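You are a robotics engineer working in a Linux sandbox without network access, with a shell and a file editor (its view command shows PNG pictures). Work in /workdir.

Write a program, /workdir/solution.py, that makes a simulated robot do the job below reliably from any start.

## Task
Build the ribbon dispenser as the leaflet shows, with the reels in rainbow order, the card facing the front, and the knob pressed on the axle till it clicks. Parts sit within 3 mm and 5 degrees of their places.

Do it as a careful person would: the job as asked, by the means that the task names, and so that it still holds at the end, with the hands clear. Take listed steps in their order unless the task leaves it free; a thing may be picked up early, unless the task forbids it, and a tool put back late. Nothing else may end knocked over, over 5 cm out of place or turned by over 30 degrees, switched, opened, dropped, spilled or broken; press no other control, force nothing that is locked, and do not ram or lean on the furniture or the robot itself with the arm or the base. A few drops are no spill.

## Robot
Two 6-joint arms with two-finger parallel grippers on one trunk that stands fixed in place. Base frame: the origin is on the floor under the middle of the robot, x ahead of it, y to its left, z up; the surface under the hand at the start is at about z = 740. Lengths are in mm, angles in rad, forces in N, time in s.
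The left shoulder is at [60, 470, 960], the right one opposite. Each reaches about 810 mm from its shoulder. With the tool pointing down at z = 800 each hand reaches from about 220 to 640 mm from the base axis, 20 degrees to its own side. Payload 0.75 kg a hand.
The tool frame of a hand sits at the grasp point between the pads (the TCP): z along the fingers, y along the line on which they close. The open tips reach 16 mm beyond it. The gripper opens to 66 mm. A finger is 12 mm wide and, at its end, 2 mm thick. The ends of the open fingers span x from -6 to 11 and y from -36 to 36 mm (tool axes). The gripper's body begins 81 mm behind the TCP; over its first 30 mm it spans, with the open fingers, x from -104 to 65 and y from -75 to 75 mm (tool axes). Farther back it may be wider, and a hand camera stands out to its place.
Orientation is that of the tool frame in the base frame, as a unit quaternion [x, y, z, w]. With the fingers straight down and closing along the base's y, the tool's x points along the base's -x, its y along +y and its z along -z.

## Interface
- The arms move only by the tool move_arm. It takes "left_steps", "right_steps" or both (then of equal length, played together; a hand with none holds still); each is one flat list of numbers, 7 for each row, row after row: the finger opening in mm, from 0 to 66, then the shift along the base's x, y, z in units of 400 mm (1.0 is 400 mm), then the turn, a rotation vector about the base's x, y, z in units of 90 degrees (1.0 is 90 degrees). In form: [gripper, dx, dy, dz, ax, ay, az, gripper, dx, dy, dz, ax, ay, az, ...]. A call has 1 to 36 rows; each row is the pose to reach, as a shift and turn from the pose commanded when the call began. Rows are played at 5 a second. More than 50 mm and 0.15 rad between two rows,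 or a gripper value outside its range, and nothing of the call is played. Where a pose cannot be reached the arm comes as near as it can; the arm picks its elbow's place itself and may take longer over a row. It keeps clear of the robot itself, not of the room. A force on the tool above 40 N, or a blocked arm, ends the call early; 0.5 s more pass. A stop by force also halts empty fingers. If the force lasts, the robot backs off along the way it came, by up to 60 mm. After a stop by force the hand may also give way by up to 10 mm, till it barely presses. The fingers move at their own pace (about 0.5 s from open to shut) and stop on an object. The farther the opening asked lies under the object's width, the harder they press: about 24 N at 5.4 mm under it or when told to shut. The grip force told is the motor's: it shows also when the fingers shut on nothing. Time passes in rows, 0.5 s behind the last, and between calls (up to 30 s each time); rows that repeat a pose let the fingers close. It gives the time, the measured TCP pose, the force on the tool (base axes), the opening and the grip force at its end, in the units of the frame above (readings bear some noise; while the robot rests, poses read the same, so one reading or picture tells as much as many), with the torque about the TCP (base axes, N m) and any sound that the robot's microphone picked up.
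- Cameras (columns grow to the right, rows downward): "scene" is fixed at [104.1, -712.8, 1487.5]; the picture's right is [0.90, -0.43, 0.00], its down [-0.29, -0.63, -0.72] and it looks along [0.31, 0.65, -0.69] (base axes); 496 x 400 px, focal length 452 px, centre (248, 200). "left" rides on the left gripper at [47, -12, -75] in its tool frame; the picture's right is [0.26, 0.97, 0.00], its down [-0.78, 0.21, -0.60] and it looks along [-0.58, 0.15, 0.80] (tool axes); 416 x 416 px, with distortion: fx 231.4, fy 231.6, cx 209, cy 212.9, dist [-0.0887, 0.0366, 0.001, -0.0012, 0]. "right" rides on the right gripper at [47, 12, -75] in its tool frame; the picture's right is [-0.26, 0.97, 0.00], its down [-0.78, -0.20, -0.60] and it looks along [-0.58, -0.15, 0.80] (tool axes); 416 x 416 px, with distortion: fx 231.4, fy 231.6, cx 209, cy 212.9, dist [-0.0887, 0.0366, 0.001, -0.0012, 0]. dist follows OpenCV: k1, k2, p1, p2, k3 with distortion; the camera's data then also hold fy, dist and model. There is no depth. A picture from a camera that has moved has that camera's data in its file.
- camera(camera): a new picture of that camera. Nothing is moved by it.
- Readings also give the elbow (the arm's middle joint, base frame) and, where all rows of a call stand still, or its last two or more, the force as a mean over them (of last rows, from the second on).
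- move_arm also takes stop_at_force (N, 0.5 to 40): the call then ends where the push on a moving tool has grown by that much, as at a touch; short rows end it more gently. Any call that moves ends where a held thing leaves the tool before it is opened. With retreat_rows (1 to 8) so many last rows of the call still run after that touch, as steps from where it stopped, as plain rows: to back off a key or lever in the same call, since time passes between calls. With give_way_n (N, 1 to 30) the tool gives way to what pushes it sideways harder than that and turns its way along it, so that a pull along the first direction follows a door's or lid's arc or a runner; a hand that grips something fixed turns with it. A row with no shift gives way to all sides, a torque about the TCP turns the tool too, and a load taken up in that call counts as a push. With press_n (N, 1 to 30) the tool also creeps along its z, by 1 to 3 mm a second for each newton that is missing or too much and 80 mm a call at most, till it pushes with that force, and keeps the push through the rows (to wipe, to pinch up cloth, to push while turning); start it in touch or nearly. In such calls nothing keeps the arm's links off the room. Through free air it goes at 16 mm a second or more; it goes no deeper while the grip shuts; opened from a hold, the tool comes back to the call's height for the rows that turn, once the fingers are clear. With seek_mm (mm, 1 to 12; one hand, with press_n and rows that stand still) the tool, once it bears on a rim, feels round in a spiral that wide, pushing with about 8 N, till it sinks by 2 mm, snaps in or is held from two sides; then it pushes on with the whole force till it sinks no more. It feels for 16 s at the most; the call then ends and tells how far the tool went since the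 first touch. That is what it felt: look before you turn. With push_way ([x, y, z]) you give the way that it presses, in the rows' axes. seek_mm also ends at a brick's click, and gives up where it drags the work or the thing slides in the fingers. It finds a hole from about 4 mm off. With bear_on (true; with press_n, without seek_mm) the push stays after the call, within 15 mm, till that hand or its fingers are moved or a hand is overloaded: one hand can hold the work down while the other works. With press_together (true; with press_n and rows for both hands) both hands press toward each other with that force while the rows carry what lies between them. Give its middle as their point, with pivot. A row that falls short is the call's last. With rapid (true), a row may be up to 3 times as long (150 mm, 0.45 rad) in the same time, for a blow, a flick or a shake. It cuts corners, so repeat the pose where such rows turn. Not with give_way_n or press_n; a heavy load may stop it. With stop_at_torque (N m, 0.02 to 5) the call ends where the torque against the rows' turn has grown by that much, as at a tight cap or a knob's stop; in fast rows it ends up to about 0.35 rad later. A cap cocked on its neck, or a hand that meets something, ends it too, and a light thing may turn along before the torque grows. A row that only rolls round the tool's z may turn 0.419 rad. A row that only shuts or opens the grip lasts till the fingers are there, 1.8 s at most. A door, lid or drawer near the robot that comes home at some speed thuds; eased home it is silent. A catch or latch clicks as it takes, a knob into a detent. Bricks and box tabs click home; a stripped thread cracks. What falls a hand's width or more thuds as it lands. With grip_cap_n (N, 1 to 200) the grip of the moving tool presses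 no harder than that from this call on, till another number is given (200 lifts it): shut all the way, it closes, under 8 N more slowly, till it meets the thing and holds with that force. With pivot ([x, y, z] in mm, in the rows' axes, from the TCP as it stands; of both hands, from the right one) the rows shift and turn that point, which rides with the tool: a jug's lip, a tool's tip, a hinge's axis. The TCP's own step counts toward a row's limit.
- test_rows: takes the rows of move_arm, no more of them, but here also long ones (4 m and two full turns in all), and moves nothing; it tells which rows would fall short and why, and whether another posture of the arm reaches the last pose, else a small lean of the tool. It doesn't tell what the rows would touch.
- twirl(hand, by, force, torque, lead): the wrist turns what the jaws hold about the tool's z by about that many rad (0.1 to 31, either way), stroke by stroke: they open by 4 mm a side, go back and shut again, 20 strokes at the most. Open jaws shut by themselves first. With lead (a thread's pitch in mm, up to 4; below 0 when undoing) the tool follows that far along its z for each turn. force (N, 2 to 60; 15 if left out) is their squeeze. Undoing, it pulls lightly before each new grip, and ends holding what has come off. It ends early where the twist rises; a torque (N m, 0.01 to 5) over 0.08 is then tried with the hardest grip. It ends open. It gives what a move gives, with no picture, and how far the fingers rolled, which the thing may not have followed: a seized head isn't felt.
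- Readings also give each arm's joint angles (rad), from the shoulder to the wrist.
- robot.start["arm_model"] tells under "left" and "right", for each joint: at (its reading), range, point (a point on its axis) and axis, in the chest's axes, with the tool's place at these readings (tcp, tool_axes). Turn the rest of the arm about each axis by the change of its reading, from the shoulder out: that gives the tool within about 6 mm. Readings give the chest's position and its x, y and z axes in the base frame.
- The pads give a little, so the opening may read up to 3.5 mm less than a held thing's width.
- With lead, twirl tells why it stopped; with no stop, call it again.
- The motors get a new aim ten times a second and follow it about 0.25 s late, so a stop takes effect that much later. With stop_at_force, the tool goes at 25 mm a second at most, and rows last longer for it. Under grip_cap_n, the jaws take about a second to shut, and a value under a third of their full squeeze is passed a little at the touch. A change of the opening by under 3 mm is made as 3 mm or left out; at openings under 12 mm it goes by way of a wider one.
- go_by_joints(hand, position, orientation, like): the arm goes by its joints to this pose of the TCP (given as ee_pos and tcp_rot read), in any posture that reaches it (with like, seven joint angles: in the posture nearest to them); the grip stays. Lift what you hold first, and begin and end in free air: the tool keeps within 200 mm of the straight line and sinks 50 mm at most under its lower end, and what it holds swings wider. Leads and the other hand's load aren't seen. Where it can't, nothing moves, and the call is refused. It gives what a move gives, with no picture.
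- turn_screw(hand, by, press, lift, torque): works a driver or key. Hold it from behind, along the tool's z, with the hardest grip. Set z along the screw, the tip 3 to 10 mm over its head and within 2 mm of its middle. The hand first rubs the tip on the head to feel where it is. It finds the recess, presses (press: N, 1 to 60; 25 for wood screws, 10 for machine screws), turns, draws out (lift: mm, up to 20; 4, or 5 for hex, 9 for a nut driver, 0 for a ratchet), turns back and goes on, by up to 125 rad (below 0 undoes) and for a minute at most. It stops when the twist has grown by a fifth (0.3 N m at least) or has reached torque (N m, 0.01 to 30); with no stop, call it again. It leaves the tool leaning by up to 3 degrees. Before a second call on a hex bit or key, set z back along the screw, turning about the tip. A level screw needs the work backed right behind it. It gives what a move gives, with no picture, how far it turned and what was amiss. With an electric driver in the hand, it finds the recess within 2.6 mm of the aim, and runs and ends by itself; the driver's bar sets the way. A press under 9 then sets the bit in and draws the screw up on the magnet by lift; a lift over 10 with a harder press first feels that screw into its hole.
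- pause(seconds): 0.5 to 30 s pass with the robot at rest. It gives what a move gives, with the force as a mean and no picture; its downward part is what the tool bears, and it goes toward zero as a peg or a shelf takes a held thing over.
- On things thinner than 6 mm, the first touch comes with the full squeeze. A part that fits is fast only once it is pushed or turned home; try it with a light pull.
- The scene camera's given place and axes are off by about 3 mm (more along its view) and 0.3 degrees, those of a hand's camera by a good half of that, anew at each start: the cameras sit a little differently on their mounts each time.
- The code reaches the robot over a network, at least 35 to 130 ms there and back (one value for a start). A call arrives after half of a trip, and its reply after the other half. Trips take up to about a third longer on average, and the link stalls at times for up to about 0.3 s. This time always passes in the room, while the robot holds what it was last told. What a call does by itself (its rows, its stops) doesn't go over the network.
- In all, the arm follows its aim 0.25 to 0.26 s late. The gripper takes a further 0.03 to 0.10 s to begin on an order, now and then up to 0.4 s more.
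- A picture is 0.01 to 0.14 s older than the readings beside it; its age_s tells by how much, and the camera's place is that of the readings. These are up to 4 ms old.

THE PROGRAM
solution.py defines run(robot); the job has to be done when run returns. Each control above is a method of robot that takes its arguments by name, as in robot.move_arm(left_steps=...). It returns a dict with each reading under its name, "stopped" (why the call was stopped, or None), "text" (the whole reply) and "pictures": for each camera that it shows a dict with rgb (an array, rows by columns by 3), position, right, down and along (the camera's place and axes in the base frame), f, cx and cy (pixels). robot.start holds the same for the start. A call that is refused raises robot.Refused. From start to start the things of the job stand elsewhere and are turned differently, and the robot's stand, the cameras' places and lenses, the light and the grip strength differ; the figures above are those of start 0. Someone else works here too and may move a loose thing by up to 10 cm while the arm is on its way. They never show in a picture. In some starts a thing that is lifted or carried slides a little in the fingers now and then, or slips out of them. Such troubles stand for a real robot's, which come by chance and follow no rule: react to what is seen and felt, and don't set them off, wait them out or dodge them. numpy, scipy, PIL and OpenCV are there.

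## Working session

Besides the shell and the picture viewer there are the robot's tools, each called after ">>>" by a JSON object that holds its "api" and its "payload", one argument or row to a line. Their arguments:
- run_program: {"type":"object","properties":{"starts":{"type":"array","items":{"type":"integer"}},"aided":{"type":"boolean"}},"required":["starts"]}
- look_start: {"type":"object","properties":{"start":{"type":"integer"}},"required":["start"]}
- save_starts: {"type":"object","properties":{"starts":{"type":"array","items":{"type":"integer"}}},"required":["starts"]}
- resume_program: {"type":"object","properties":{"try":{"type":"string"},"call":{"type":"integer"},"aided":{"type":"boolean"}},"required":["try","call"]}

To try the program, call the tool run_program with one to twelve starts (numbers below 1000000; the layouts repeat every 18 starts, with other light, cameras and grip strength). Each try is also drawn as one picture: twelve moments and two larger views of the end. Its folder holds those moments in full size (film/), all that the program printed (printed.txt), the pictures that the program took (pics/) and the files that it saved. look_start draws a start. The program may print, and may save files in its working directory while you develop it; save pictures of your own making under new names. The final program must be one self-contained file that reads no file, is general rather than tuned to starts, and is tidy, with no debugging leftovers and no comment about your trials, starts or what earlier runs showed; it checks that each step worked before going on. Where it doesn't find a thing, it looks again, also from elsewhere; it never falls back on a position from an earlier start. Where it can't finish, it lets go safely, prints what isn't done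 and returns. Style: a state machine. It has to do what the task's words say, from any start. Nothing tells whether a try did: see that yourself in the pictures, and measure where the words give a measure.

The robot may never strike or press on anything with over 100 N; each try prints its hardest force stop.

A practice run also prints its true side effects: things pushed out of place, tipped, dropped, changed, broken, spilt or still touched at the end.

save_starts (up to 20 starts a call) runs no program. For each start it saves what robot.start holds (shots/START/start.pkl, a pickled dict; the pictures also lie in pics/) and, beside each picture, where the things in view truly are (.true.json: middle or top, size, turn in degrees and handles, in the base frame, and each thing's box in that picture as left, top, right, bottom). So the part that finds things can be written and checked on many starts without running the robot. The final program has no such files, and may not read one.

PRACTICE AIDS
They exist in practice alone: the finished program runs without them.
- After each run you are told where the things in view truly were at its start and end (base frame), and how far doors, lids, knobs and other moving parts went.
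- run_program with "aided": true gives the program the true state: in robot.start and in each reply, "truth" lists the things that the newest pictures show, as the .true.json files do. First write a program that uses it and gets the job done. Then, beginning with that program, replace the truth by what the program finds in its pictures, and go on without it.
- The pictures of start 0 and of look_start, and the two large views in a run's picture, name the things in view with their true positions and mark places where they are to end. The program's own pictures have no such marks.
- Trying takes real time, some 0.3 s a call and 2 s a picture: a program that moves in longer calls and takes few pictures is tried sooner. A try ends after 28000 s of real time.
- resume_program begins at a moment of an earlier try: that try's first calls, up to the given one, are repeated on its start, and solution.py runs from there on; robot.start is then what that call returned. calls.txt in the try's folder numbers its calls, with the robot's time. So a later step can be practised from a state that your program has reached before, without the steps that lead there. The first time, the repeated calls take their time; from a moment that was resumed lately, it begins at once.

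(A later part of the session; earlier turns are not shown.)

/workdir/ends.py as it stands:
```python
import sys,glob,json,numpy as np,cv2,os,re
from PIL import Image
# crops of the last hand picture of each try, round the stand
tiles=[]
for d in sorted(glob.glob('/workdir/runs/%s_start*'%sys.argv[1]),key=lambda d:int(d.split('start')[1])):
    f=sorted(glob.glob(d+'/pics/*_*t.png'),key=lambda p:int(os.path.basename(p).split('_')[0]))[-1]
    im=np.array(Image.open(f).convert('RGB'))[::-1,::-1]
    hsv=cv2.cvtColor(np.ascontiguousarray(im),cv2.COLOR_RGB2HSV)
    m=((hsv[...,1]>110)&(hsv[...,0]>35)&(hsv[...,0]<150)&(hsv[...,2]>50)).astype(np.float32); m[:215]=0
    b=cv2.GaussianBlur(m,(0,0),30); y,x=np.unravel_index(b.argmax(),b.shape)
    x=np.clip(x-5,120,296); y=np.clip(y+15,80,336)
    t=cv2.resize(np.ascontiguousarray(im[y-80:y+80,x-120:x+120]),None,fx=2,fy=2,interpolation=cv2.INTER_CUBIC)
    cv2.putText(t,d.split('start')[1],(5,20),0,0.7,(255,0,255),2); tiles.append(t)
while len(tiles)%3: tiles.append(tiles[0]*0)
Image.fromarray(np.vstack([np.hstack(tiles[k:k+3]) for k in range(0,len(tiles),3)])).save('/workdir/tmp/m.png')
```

>>> {"api": "run_program", "payload": {
  "starts": [107,108,109,110,111,112,40013,123456,271828,314159,577215,866025]
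}}

```text
start 107: the program ran to its end; ended at 1734 s after 1395 calls; force stops 0; side effects: none; picture: runs/061_start107/film.png
truly, at the start (base frame, mm): ribbon stand middle [493.0, -130.0, 776.0], turned 162.0 degrees; ribbon reel middle [584.0, 206.0, 772.0], turned -178.0 degrees; ribbon reel middle [491.0, 143.0, 772.0], turned -178.0 degrees; ribbon reel middle [588.0, 86.0, 772.0], turned -178.0 degrees; ribbon reel middle [487.0, 263.0, 772.0], turned -178.0 degrees; ribbon reel middle [493.0, 83.0, 772.0], turned -178.0 degrees; ribbon reel middle [586.0, 146.0, 772.0], turned -178.0 degrees; ribbon reel middle [489.0, 203.0, 772.0], turned -178.0 degrees; ribbon reel middle [582.0, 266.0, 772.0], turned -178.0 degrees; plywood divider middle [576.0, -265.0, 782.0], turned 2.0 degrees; plywood divider middle [577.0, -303.0, 782.0], turned 2.0 degrees; plywood divider middle [579.0, -341.0, 782.0], turned 2.0 degrees; plywood divider middle [580.0, -379.0, 782.0], turned 2.0 degrees; plywood divider middle [582.0, -417.0, 782.0], turned 2.0 degrees; plywood divider middle [583.0, -454.0, 782.0], turned 2.0 degrees; plywood divider middle [585.0, -492.0, 782.0], turned 2.0 degrees
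truly, at the end (base frame, mm): ribbon stand middle [421.0, -104.0, 776.0], turned -104.0 degrees; ribbon reel middle [463.0, -24.0, 780.0], turned -14.0 degrees; ribbon reel middle [459.0, -48.0, 780.0], turned -14.0 degrees; ribbon reel middle [451.0, -72.0, 781.0], turned -14.0 degrees; ribbon reel middle [446.0, -97.0, 781.0], turned -14.0 degrees; ribbon reel middle [440.0, -121.0, 780.0], turned -14.0 degrees; ribbon reel middle [431.0, -145.0, 780.0], turned -14.0 degrees; ribbon reel middle [425.0, -169.0, 781.0], turned -14.0 degrees; ribbon reel middle [421.0, -194.0, 780.0], turned -14.0 degrees; plywood divider middle [461.0, -37.0, 790.0], turned 166.0 degrees; plywood divider middle [454.0, -61.0, 790.0], turned 166.0 degrees; plywood divider middle [448.0, -85.0, 790.0], turned 166.0 degrees; plywood divider middle [441.0, -111.0, 791.0], turned 166.0 degrees; plywood divider middle [435.0, -135.0, 791.0], turned 166.0 degrees; plywood divider middle [429.0, -158.0, 790.0], turned 166.0 degrees; plywood divider middle [423.0, -182.0, 790.0], turned -15.0 degrees
The dispenser is built.

start 108: the program ran to its end; ended at 1566 s after 1322 calls; force stops 0; side effects: none; picture: runs/061_start108/film.png
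truly, at the start (base frame, mm): ribbon stand middle [409.0, -47.0, 776.0], turned 149.0 degrees; ribbon reel middle [515.0, 331.0, 772.0], turned 179.0 degrees; ribbon reel middle [419.0, 272.0, 772.0], turned 179.0 degrees; ribbon reel middle [514.0, 211.0, 772.0], turned 179.0 degrees; ribbon reel middle [420.0, 392.0, 772.0], turned 179.0 degrees; ribbon reel middle [419.0, 212.0, 772.0], turned 179.0 degrees; ribbon reel middle [514.0, 271.0, 772.0], turned 179.0 degrees; ribbon reel middle [420.0, 332.0, 772.0], turned 179.0 degrees; ribbon reel middle [515.0, 391.0, 772.0], turned 179.0 degrees; plywood divider middle [525.0, -212.0, 782.0], turned 2.0 degrees; plywood divider middle [526.0, -250.0, 782.0], turned 2.0 degrees; plywood divider middle [528.0, -288.0, 782.0], turned 2.0 degrees; plywood divider middle [529.0, -326.0, 782.0], turned 2.0 degrees; plywood divider middle [530.0, -364.0, 782.0], turned 2.0 degrees; plywood divider middle [533.0, -440.0, 782.0], turned 2.0 degrees; axle rod middle [438.0, -329.0, 763.0], turned -178.0 degrees
truly, at the end (base frame, mm): ribbon stand middle [449.0, 34.0, 776.0], turned -106.0 degrees; ribbon reel middle [494.0, 113.0, 780.0], turned -16.0 degrees; ribbon reel middle [486.0, 89.0, 781.0], turned -16.0 degrees; ribbon reel middle [479.0, 65.0, 781.0], turned -16.0 degrees; ribbon reel middle [473.0, 41.0, 781.0], turned 165.0 degrees; ribbon reel middle [465.0, 17.0, 780.0], turned -16.0 degrees; ribbon reel middle [459.0, -7.0, 781.0], turned 164.0 degrees; ribbon reel middle [452.0, -31.0, 781.0], turned 164.0 degrees; ribbon reel middle [445.0, -56.0, 781.0], turned 164.0 degrees; plywood divider middle [489.0, 101.0, 790.0], turned 164.0 degrees; plywood divider middle [482.0, 76.0, 790.0], turned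 164.0 degrees; plywood divider middle [476.0, 52.0, 790.0], turned 164.0 degrees; plywood divider middle [469.0, 28.0, 790.0], turned 164.0 degrees; plywood divider middle [462.0, 4.0, 790.0], turned 164.0 degrees; plywood divider middle [456.0, -20.0, 790.0], turned 164.0 degrees; plywood divider middle [449.0, -44.0, 790.0], turned 164.0 degrees
The dispenser is built.

start 109: the program ran to its end; ended at 1595 s after 1394 calls; force stops 0; side effects: none; picture: runs/061_start109/film.png
truly, at the start (base frame, mm): ribbon stand middle [499.0, -89.0, 776.0], turned -166.0 degrees; ribbon reel middle [586.0, 207.0, 772.0], turned 180.0 degrees; ribbon reel middle [490.0, 148.0, 772.0], turned 180.0 degrees; ribbon reel middle [585.0, 87.0, 772.0], turned 180.0 degrees; ribbon reel middle [491.0, 268.0, 772.0], turned 180.0 degrees; ribbon reel middle [490.0, 88.0, 772.0], turned 180.0 degrees; ribbon reel middle [585.0, 147.0, 772.0], turned 180.0 degrees; ribbon reel middle [491.0, 208.0, 772.0], turned 180.0 degrees; ribbon reel middle [586.0, 267.0, 772.0], turned 180.0 degrees; plywood divider middle [563.0, -259.0, 782.0], turned 0.0 degrees; plywood divider middle [563.0, -297.0, 782.0], turned 0.0 degrees; plywood divider middle [563.0, -335.0, 782.0], turned 0.0 degrees; plywood divider middle [562.0, -373.0, 782.0], turned 0.0 degrees; plywood divider middle [562.0, -411.0, 782.0], turned 0.0 degrees; plywood divider middle [562.0, -449.0, 782.0], turned 0.0 degrees; plywood divider middle [562.0, -487.0, 782.0], turned 0.0 degrees
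truly, at the end (base frame, mm): ribbon stand middle [434.0, -90.0, 776.0], turned -105.0 degrees; ribbon reel middle [477.0, -11.0, 780.0], turned -15.0 degrees; ribbon reel middle [470.0, -36.0, 781.0], turned -15.0 degrees; ribbon reel middle [465.0, -60.0, 781.0], turned -16.0 degrees; ribbon reel middle [459.0, -84.0, 781.0], turned -15.0 degrees; ribbon reel middle [451.0, -108.0, 781.0], turned -15.0 degrees; ribbon reel middle [444.0, -132.0, 781.0], turned -15.0 degrees; ribbon reel middle [437.0, -155.0, 781.0], turned -16.0 degrees; ribbon reel middle [431.0, -180.0, 781.0], turned -15.0 degrees; plywood divider middle [474.0, -24.0, 790.0], turned 164.0 degrees; plywood divider middle [468.0, -48.0, 790.0], turned 165.0 degrees; plywood divider middle [462.0, -72.0, 790.0], turned 165.0 degrees; plywood divider middle [455.0, -96.0, 790.0], turned 164.0 degrees; plywood divider middle [448.0, -120.0, 790.0], turned 165.0 degrees; plywood divider middle [442.0, -144.0, 790.0], turned 164.0 degrees; plywood divider middle [435.0, -168.0, 790.0], turned -15.0 degrees
The dispenser is built.

start 110: the program ran to its end; ended at 1669 s after 1340 calls; force stops 0; side effects: none; picture: runs/061_start110/film.png
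truly, at the start (base frame, mm): ribbon stand middle [435.0, -125.0, 776.0], turned -22.0 degrees; ribbon reel middle [526.0, 210.0, 772.0], turned -180.0 degrees; ribbon reel middle [431.0, 150.0, 772.0], turned -180.0 degrees; ribbon reel middle [526.0, 90.0, 772.0], turned -180.0 degrees; ribbon reel middle [431.0, 270.0, 772.0], turned -180.0 degrees; ribbon reel middle [431.0, 90.0, 772.0], turned -180.0 degrees; ribbon reel middle [526.0, 150.0, 772.0], turned -180.0 degrees; ribbon reel middle [431.0, 210.0, 772.0], turned -180.0 degrees; ribbon reel middle [526.0, 270.0, 772.0], turned -180.0 degrees; plywood divider middle [520.0, -281.0, 782.0], turned 3.0 degrees; plywood divider middle [522.0, -319.0, 782.0], turned 3.0 degrees; plywood divider middle [524.0, -357.0, 782.0], turned 3.0 degrees; plywood divider middle [526.0, -395.0, 782.0], turned 3.0 degrees; plywood divider middle [528.0, -433.0, 782.0], turned 3.0 degrees; plywood divider middle [530.0, -470.0, 782.0], turned 3.0 degrees; plywood divider middle [531.0, -508.0, 782.0], turned 3.0 degrees
truly, at the end (base frame, mm): ribbon stand middle [397.0, -96.0, 776.0], turned -63.0 degrees; ribbon reel middle [377.0, -8.0, 781.0], turned -153.0 degrees; ribbon reel middle [387.0, -32.0, 780.0], turned -153.0 degrees; ribbon reel middle [400.0, -53.0, 780.0], turned -153.0 degrees; ribbon reel middle [411.0, -74.0, 781.0], turned -153.0 degrees; ribbon reel middle [421.0, -99.0, 780.0], turned -153.0 degrees; ribbon reel middle [434.0, -119.0, 780.0], turned -153.0 degrees; ribbon reel middle [445.0, -141.0, 780.0], turned -153.0 degrees; ribbon reel middle [456.0, -165.0, 781.0], turned -153.0 degrees; plywood divider middle [382.0, -20.0, 790.0], turned 27.0 degrees; plywood divider middle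 [394.0, -42.0, 790.0], turned 27.0 degrees; plywood divider middle [405.0, -64.0, 790.0], turned 27.0 degrees; plywood divider middle [416.0, -86.0, 790.0], turned 26.0 degrees; plywood divider middle [428.0, -108.0, 790.0], turned 27.0 degrees; plywood divider middle [439.0, -131.0, 790.0], turned 27.0 degrees; plywood divider middle [450.0, -153.0, 790.0], turned -153.0 degrees
The dispenser is built.

start 111: the program ran to its end; ended at 1556 s after 1341 calls; force stops 0; side effects: none; picture: runs/061_start111/film.png
truly, at the start (base frame, mm): ribbon stand middle [503.0, -91.0, 776.0], turned -154.0 degrees; ribbon reel middle [572.0, 221.0, 772.0], turned -178.0 degrees; ribbon reel middle [479.0, 157.0, 772.0], turned -178.0 degrees; ribbon reel middle [577.0, 101.0, 772.0], turned -178.0 degrees; ribbon reel middle [475.0, 277.0, 772.0], turned -178.0 degrees; ribbon reel middle [482.0, 97.0, 772.0], turned -178.0 degrees; ribbon reel middle [574.0, 161.0, 772.0], turned -178.0 degrees; ribbon reel middle [477.0, 217.0, 772.0], turned -178.0 degrees; ribbon reel middle [570.0, 281.0, 772.0], turned -178.0 degrees; plywood divider middle [578.0, -244.0, 782.0], turned -2.0 degrees; plywood divider middle [577.0, -282.0, 782.0], turned -2.0 degrees; plywood divider middle [575.0, -320.0, 782.0], turned -2.0 degrees; plywood divider middle [574.0, -358.0, 782.0], turned -2.0 degrees; plywood divider middle [572.0, -396.0, 782.0], turned -2.0 degrees; plywood divider middle [571.0, -434.0, 782.0], turned -2.0 degrees; plywood divider middle [569.0, -472.0, 782.0], turned -2.0 degrees
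truly, at the end (base frame, mm): ribbon stand middle [445.0, -88.0, 776.0], turned -102.0 degrees; ribbon reel middle [476.0, -31.0, 781.0], turned -12.0 degrees; ribbon reel middle [472.0, -55.0, 780.0], turned -12.0 degrees; ribbon reel middle [467.0, -79.0, 781.0], turned -12.0 degrees; ribbon reel middle [464.0, -105.0, 780.0], turned -12.0 degrees; ribbon reel middle [457.0, -128.0, 781.0], turned -11.0 degrees; plywood divider middle [475.0, -41.0, 791.0], turned 168.0 degrees; plywood divider middle [471.0, -65.0, 791.0], turned 168.0 degrees; plywood divider middle [465.0, -94.0, 791.0], turned 168.0 degrees; plywood divider middle [460.0, -116.0, 790.0], turned 168.0 degrees; plywood divider middle [455.0, -141.0, 790.0], turned -11.0 degrees; plywood divider middle [450.0, -165.0, 790.0], turned -12.0 degrees; guide bar middle [420.0, -83.0, 773.0], turned -102.0 degrees; name card middle [399.0, -78.0, 769.0], turned -102.0 degrees; divider board middle [466.0, -358.0, 753.0], turned -94.0 degrees; reel board middle [486.0, 194.0, 748.0], turned -88.0 degrees
The dispenser is built.

start 112: the program ran to its end; ended at 1733 s after 1440 calls; force stops 0; side effects: none; picture: runs/061_start112/film.png
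truly, at the start (base frame, mm): ribbon stand middle [540.0, -135.0, 776.0], turned -82.0 degrees; ribbon reel middle [572.0, 173.0, 772.0], turned -180.0 degrees; ribbon reel middle [477.0, 113.0, 772.0], turned -180.0 degrees; ribbon reel middle [573.0, 53.0, 772.0], turned -180.0 degrees; ribbon reel middle [476.0, 233.0, 772.0], turned -180.0 degrees; ribbon reel middle [478.0, 53.0, 772.0], turned -180.0 degrees; ribbon reel middle [572.0, 113.0, 772.0], turned -180.0 degrees; ribbon reel middle [477.0, 173.0, 772.0], turned -180.0 degrees; ribbon reel middle [571.0, 233.0, 772.0], turned -180.0 degrees; plywood divider middle [578.0, -310.0, 782.0], turned 3.0 degrees; plywood divider middle [581.0, -348.0, 782.0], turned 3.0 degrees; plywood divider middle [583.0, -386.0, 782.0], turned 3.0 degrees; plywood divider middle [585.0, -424.0, 782.0], turned 3.0 degrees; plywood divider middle [587.0, -462.0, 782.0], turned 3.0 degrees; plywood divider middle [589.0, -500.0, 782.0], turned 3.0 degrees; plywood divider middle [591.0, -538.0, 782.0], turned 3.0 degrees
truly, at the end (base frame, mm): ribbon stand middle [413.0, -125.0, 776.0], turned -75.0 degrees; ribbon reel middle [412.0, -35.0, 780.0], turned 15.0 degrees; ribbon reel middle [418.0, -59.0, 780.0], turned 15.0 degrees; ribbon reel middle [423.0, -83.0, 781.0], turned 14.0 degrees; ribbon reel middle [429.0, -108.0, 780.0], turned -166.0 degrees; ribbon reel middle [437.0, -131.0, 780.0], turned -165.0 degrees; ribbon reel middle [444.0, -155.0, 780.0], turned -165.0 degrees; ribbon reel middle [449.0, -180.0, 781.0], turned -166.0 degrees; ribbon reel middle [457.0, -204.0, 780.0], turned -165.0 degrees; plywood divider middle [414.0, -47.0, 790.0], turned 15.0 degrees; plywood divider middle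 [420.0, -71.0, 790.0], turned 15.0 degrees; plywood divider middle [426.0, -95.0, 790.0], turned 15.0 degrees; plywood divider middle [433.0, -119.0, 790.0], turned 15.0 degrees; plywood divider middle [439.0, -143.0, 790.0], turned 15.0 degrees; plywood divider middle [446.0, -168.0, 790.0], turned -165.0 degrees; plywood divider middle [453.0, -192.0, 790.0], turned 15.0 degrees
The dispenser is built.

start 40013: the program ran to its end; ended at 1604 s after 1353 calls; force stops 0; side effects: none; picture: runs/061_start40013/film.png
truly, at the start (base frame, mm): ribbon stand middle [493.0, -130.0, 776.0], turned 162.0 degrees; ribbon reel middle [584.0, 206.0, 772.0], turned -178.0 degrees; ribbon reel middle [491.0, 143.0, 772.0], turned -178.0 degrees; ribbon reel middle [588.0, 86.0, 772.0], turned -178.0 degrees; ribbon reel middle [487.0, 263.0, 772.0], turned -178.0 degrees; ribbon reel middle [493.0, 83.0, 772.0], turned -178.0 degrees; ribbon reel middle [586.0, 146.0, 772.0], turned -178.0 degrees; ribbon reel middle [489.0, 203.0, 772.0], turned -178.0 degrees; ribbon reel middle [582.0, 266.0, 772.0], turned -178.0 degrees; plywood divider middle [576.0, -265.0, 782.0], turned 2.0 degrees; plywood divider middle [577.0, -303.0, 782.0], turned 2.0 degrees; plywood divider middle [579.0, -341.0, 782.0], turned 2.0 degrees; plywood divider middle [580.0, -379.0, 782.0], turned 2.0 degrees; plywood divider middle [582.0, -417.0, 782.0], turned 2.0 degrees; plywood divider middle [583.0, -454.0, 782.0], turned 2.0 degrees; plywood divider middle [585.0, -492.0, 782.0], turned 2.0 degrees
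truly, at the end (base frame, mm): ribbon stand middle [443.0, -94.0, 776.0], turned -104.0 degrees; ribbon reel middle [485.0, -15.0, 781.0], turned -14.0 degrees; ribbon reel middle [480.0, -39.0, 781.0], turned -15.0 degrees; ribbon reel middle [473.0, -63.0, 781.0], turned -14.0 degrees; ribbon reel middle [468.0, -88.0, 781.0], turned -14.0 degrees; ribbon reel middle [461.0, -112.0, 781.0], turned -14.0 degrees; ribbon reel middle [454.0, -136.0, 781.0], turned -14.0 degrees; ribbon reel middle [448.0, -160.0, 781.0], turned -15.0 degrees; ribbon reel middle [442.0, -184.0, 781.0], turned -15.0 degrees; plywood divider middle [482.0, -27.0, 790.0], turned 165.0 degrees; plywood divider middle [476.0, -51.0, 790.0], turned 165.0 degrees; plywood divider middle [470.0, -76.0, 790.0], turned 165.0 degrees; plywood divider middle [464.0, -100.0, 790.0], turned 165.0 degrees; plywood divider middle [457.0, -126.0, 791.0], turned 166.0 degrees; plywood divider middle [451.0, -148.0, 790.0], turned -15.0 degrees; plywood divider middle [444.0, -172.0, 790.0], turned -15.0 degrees
The dispenser is built.

start 123456: the program ran to its end; ended at 1557 s after 1323 calls; force stops 0; side effects: none; picture: runs/061_start123456/film.png
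truly, at the start (base frame, mm): ribbon stand middle [478.0, 65.0, 776.0], turned 34.0 degrees; ribbon reel middle [582.0, 403.0, 772.0], turned 180.0 degrees; ribbon reel middle [486.0, 344.0, 772.0], turned 180.0 degrees; ribbon reel middle [581.0, 283.0, 772.0], turned 180.0 degrees; ribbon reel middle [487.0, 464.0, 772.0], turned 180.0 degrees; ribbon reel middle [486.0, 284.0, 772.0], turned 180.0 degrees; ribbon reel middle [581.0, 343.0, 772.0], turned 180.0 degrees; ribbon reel middle [487.0, 404.0, 772.0], turned 180.0 degrees; ribbon reel middle [582.0, 463.0, 772.0], turned 180.0 degrees; plywood divider middle [582.0, -105.0, 782.0], turned -5.0 degrees; plywood divider middle [579.0, -143.0, 782.0], turned -5.0 degrees; plywood divider middle [576.0, -181.0, 782.0], turned -5.0 degrees; plywood divider middle [573.0, -219.0, 782.0], turned -5.0 degrees; plywood divider middle [570.0, -257.0, 782.0], turned -5.0 degrees; plywood divider middle [566.0, -294.0, 782.0], turned -5.0 degrees; plywood divider middle [563.0, -332.0, 782.0], turned -5.0 degrees
truly, at the end (base frame, mm): ribbon stand middle [436.0, 94.0, 776.0], turned -86.0 degrees; ribbon reel middle [450.0, 182.0, 781.0], turned 4.0 degrees; ribbon reel middle [452.0, 157.0, 781.0], turned 4.0 degrees; ribbon reel middle [454.0, 132.0, 780.0], turned 4.0 degrees; ribbon reel middle [455.0, 107.0, 780.0], turned 4.0 degrees; ribbon reel middle [457.0, 83.0, 780.0], turned 5.0 degrees; ribbon reel middle [459.0, 58.0, 781.0], turned 4.0 degrees; ribbon reel middle [461.0, 33.0, 781.0], turned 4.0 degrees; ribbon reel middle [464.0, 7.0, 781.0], turned -176.0 degrees; plywood divider middle [452.0, 170.0, 790.0], turned 4.0 degrees; plywood divider middle [454.0, 145.0, 790.0], turned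 4.0 degrees; plywood divider middle [455.0, 120.0, 790.0], turned 4.0 degrees; plywood divider middle [457.0, 95.0, 790.0], turned 4.0 degrees; plywood divider middle [459.0, 70.0, 790.0], turned 4.0 degrees; plywood divider middle [461.0, 45.0, 790.0], turned 4.0 degrees; plywood divider middle [463.0, 20.0, 790.0], turned 4.0 degrees
The dispenser is built.

start 271828: the program ran to its end; ended at 1538 s after 1347 calls; force stops 0; side effects: none; picture: runs/061_start271828/film.png
truly, at the start (base frame, mm): ribbon stand middle [546.0, 30.0, 776.0], turned -159.0 degrees; ribbon reel middle [619.0, 394.0, 772.0], turned -176.0 degrees; ribbon reel middle [529.0, 327.0, 772.0], turned -176.0 degrees; ribbon reel middle [628.0, 274.0, 772.0], turned -176.0 degrees; ribbon reel middle [520.0, 446.0, 772.0], turned -176.0 degrees; ribbon reel middle [533.0, 267.0, 772.0], turned -176.0 degrees; ribbon reel middle [624.0, 334.0, 772.0], turned -176.0 degrees; ribbon reel middle [524.0, 387.0, 772.0], turned -176.0 degrees; ribbon reel middle [614.0, 454.0, 772.0], turned -176.0 degrees; plywood divider middle [625.0, -177.0, 782.0], turned 1.0 degrees; plywood divider middle [626.0, -215.0, 782.0], turned 1.0 degrees; plywood divider middle [627.0, -253.0, 782.0], turned 1.0 degrees; plywood divider middle [627.0, -291.0, 782.0], turned 1.0 degrees; plywood divider middle [628.0, -329.0, 782.0], turned 1.0 degrees; plywood divider middle [629.0, -367.0, 782.0], turned 1.0 degrees; plywood divider middle [630.0, -405.0, 782.0], turned 1.0 degrees
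truly, at the end (base frame, mm): ribbon stand middle [454.0, -27.0, 776.0], turned -85.0 degrees; ribbon reel middle [467.0, 63.0, 781.0], turned 5.0 degrees; ribbon reel middle [469.0, 38.0, 781.0], turned 5.0 degrees; ribbon reel middle [471.0, 13.0, 781.0], turned 5.0 degrees; ribbon reel middle [475.0, -12.0, 780.0], turned 5.0 degrees; ribbon reel middle [477.0, -37.0, 780.0], turned 5.0 degrees; ribbon reel middle [477.0, -62.0, 781.0], turned 5.0 degrees; ribbon reel middle [481.0, -87.0, 780.0], turned 5.0 degrees; ribbon reel middle [481.0, -112.0, 780.0], turned 5.0 degrees; plywood divider middle [468.0, 50.0, 790.0], turned 5.0 degrees; plywood divider middle [470.0, 25.0, 790.0], turned 5.0 degrees; plywood divider middle [472.0, 0.0, 790.0], turned 6.0 degrees; plywood divider middle [475.0, -25.0, 790.0], turned 5.0 degrees; plywood divider middle [477.0, -49.0, 790.0], turned 5.0 degrees; plywood divider middle [479.0, -75.0, 790.0], turned 5.0 degrees; plywood divider middle [481.0, -99.0, 790.0], turned 5.0 degrees
The dispenser is built.

start 314159: the program ran to its end; ended at 1503 s after 1322 calls; force stops 0; side effects: none; picture: runs/061_start314159/film.png
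truly, at the start (base frame, mm): ribbon stand middle [514.0, 79.0, 776.0], turned 3.0 degrees; ribbon reel middle [583.0, 410.0, 772.0], turned 178.0 degrees; ribbon reel middle [486.0, 354.0, 772.0], turned 178.0 degrees; ribbon reel middle [579.0, 290.0, 772.0], turned 178.0 degrees; ribbon reel middle [491.0, 474.0, 772.0], turned 178.0 degrees; ribbon reel middle [484.0, 294.0, 772.0], turned 178.0 degrees; ribbon reel middle [581.0, 350.0, 772.0], turned 178.0 degrees; ribbon reel middle [488.0, 414.0, 772.0], turned 178.0 degrees; ribbon reel middle [586.0, 470.0, 772.0], turned 178.0 degrees; plywood divider middle [565.0, -130.0, 782.0], turned 2.0 degrees; plywood divider middle [566.0, -168.0, 782.0], turned 2.0 degrees; plywood divider middle [568.0, -206.0, 782.0], turned 2.0 degrees; plywood divider middle [569.0, -244.0, 782.0], turned 2.0 degrees; plywood divider middle [570.0, -282.0, 782.0], turned 2.0 degrees; plywood divider middle [571.0, -320.0, 782.0], turned 2.0 degrees; plywood divider middle [572.0, -358.0, 782.0], turned 2.0 degrees
truly, at the end (base frame, mm): ribbon stand middle [447.0, 21.0, 776.0], turned -70.0 degrees; ribbon reel middle [445.0, 86.0, 780.0], turned 20.0 degrees; ribbon reel middle [455.0, 63.0, 781.0], turned 19.0 degrees; ribbon reel middle [462.0, 40.0, 780.0], turned 19.0 degrees; ribbon reel middle [471.0, 16.0, 780.0], turned -160.0 degrees; plywood divider middle [442.0, 99.0, 790.0], turned 20.0 degrees; plywood divider middle [451.0, 75.0, 790.0], turned 20.0 degrees; plywood divider middle [459.0, 52.0, 790.0], turned 19.0 degrees; plywood divider middle [467.0, 28.0, 790.0], turned 19.0 degrees; plywood divider middle [476.0, 5.0, 790.0], turned 20.0 degrees; plywood divider middle [484.0, -19.0, 790.0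], turned 20.0 degrees; plywood divider middle [493.0, -42.0, 790.0], turned 20.0 degrees; axle rod middle [469.0, 26.0, 780.0], turned -160.0 degrees; guide bar middle [423.0, 13.0, 773.0], turned -70.0 degrees; name card middle [404.0, 5.0, 769.0], turned -70.0 degrees; reel board middle [496.0, 388.0, 748.0], turned -92.0 degrees
The dispenser is built.

start 577215: the program ran to its end; ended at 1530 s after 1313 calls; force stops 0; side effects: none; picture: runs/061_start577215/film.png
truly, at the start (base frame, mm): ribbon stand middle [484.0, -16.0, 776.0], turned 57.0 degrees; ribbon reel middle [533.0, 289.0, 772.0], turned -179.0 degrees; ribbon reel middle [439.0, 227.0, 772.0], turned -179.0 degrees; ribbon reel middle [535.0, 169.0, 772.0], turned -179.0 degrees; ribbon reel middle [437.0, 347.0, 772.0], turned -179.0 degrees; ribbon reel middle [440.0, 167.0, 772.0], turned -179.0 degrees; ribbon reel middle [534.0, 229.0, 772.0], turned -179.0 degrees; ribbon reel middle [438.0, 287.0, 772.0], turned -179.0 degrees; ribbon reel middle [532.0, 349.0, 772.0], turned -179.0 degrees; plywood divider middle [530.0, -214.0, 782.0], turned 2.0 degrees; plywood divider middle [531.0, -252.0, 782.0], turned 2.0 degrees; plywood divider middle [532.0, -290.0, 782.0], turned 2.0 degrees; plywood divider middle [533.0, -328.0, 782.0], turned 2.0 degrees; plywood divider middle [534.0, -366.0, 782.0], turned 2.0 degrees; plywood divider middle [535.0, -404.0, 782.0], turned 2.0 degrees; plywood divider middle [536.0, -442.0, 782.0], turned 2.0 degrees
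truly, at the end (base frame, mm): ribbon stand middle [382.0, -26.0, 776.0], turned -67.0 degrees; ribbon reel middle [367.0, 63.0, 781.0], turned -157.0 degrees; ribbon reel middle [378.0, 40.0, 780.0], turned -156.0 degrees; ribbon reel middle [388.0, 16.0, 781.0], turned -157.0 degrees; ribbon reel middle [395.0, -6.0, 781.0], turned -157.0 degrees; ribbon reel middle [405.0, -30.0, 781.0], turned -157.0 degrees; ribbon reel middle [415.0, -53.0, 781.0], turned -157.0 degrees; ribbon reel middle [424.0, -76.0, 781.0], turned -157.0 degrees; ribbon reel middle [436.0, -99.0, 780.0], turned -157.0 degrees; plywood divider middle [371.0, 51.0, 790.0], turned -157.0 degrees; plywood divider middle [381.0, 28.0, 790.0], turned -157.0 degrees; plywood divider middle [392.0, 3.0, 791.0], turned 23.0 degrees; plywood divider middle [401.0, -18.0, 790.0], turned 23.0 degrees; plywood divider middle [411.0, -41.0, 790.0], turned 23.0 degrees; plywood divider middle [420.0, -64.0, 790.0], turned 23.0 degrees; plywood divider middle [430.0, -87.0, 790.0], turned 23.0 degrees
The dispenser is built.

start 866025: the program ran to its end; ended at 1542 s after 1337 calls; force stops 0; side effects: none; picture: runs/061_start866025/film.png
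truly, at the start (base frame, mm): ribbon stand middle [484.0, -16.0, 776.0], turned 57.0 degrees; ribbon reel middle [533.0, 289.0, 772.0], turned -179.0 degrees; ribbon reel middle [439.0, 227.0, 772.0], turned -179.0 degrees; ribbon reel middle [535.0, 169.0, 772.0], turned -179.0 degrees; ribbon reel middle [437.0, 347.0, 772.0], turned -179.0 degrees; ribbon reel middle [440.0, 167.0, 772.0], turned -179.0 degrees; ribbon reel middle [534.0, 229.0, 772.0], turned -179.0 degrees; ribbon reel middle [438.0, 287.0, 772.0], turned -179.0 degrees; ribbon reel middle [532.0, 349.0, 772.0], turned -179.0 degrees; plywood divider middle [530.0, -214.0, 782.0], turned 2.0 degrees; plywood divider middle [531.0, -252.0, 782.0], turned 2.0 degrees; plywood divider middle [532.0, -290.0, 782.0], turned 2.0 degrees; plywood divider middle [533.0, -328.0, 782.0], turned 2.0 degrees; plywood divider middle [534.0, -366.0, 782.0], turned 2.0 degrees; plywood divider middle [535.0, -404.0, 782.0], turned 2.0 degrees; plywood divider middle [536.0, -442.0, 782.0], turned 2.0 degrees
truly, at the end (base frame, mm): ribbon stand middle [397.0, -60.0, 776.0], turned -68.0 degrees; ribbon reel middle [384.0, 28.0, 781.0], turned -159.0 degrees; ribbon reel middle [394.0, 5.0, 781.0], turned -158.0 degrees; ribbon reel middle [403.0, -17.0, 781.0], turned -159.0 degrees; ribbon reel middle [412.0, -41.0, 781.0], turned -158.0 degrees; ribbon reel middle [422.0, -64.0, 781.0], turned -158.0 degrees; plywood divider middle [389.0, 17.0, 790.0], turned -158.0 degrees; plywood divider middle [398.0, -6.0, 790.0], turned -158.0 degrees; plywood divider middle [408.0, -29.0, 790.0], turned 22.0 degrees; plywood divider middle [418.0, -54.0, 791.0], turned 22.0 degrees; plywood divider middle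 [426.0, -75.0, 790.0], turned 22.0 degrees; plywood divider middle [435.0, -99.0, 790.0], turned 22.0 degrees; plywood divider middle [444.0, -122.0, 790.0], turned 22.0 degrees; guide bar middle [373.0, -70.0, 773.0], turned -68.0 degrees; name card middle [354.0, -78.0, 769.0], turned -68.0 degrees; axle knob middle [374.0, 55.0, 780.0], turned -159.0 degrees
The dispenser is built.
```

```bash
cd /workdir; md5sum solution.py runs/061_start107/solution.py; python3 ends.py 061
```

```text
409ae9f71d124aba5a6815f7e846ac0d  solution.py
409ae9f71d124aba5a6815f7e846ac0d  runs/061_start107/solution.py
```

View /workdir/tmp/m.png

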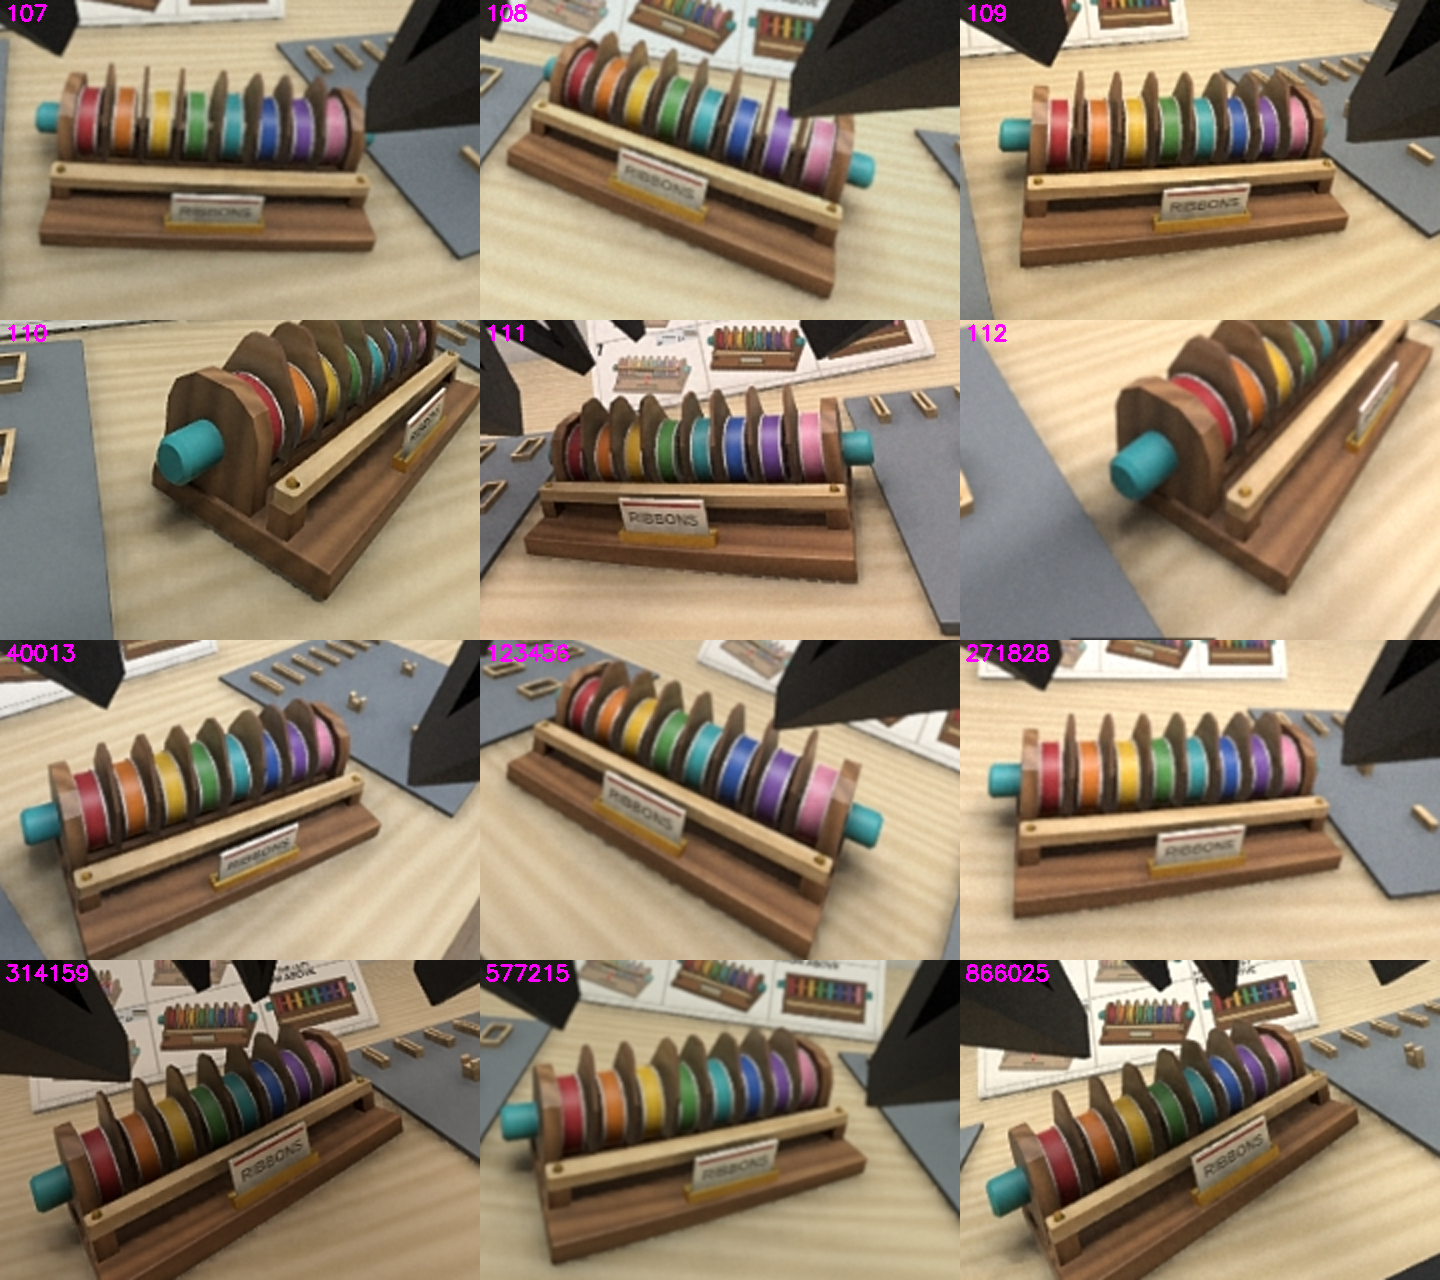

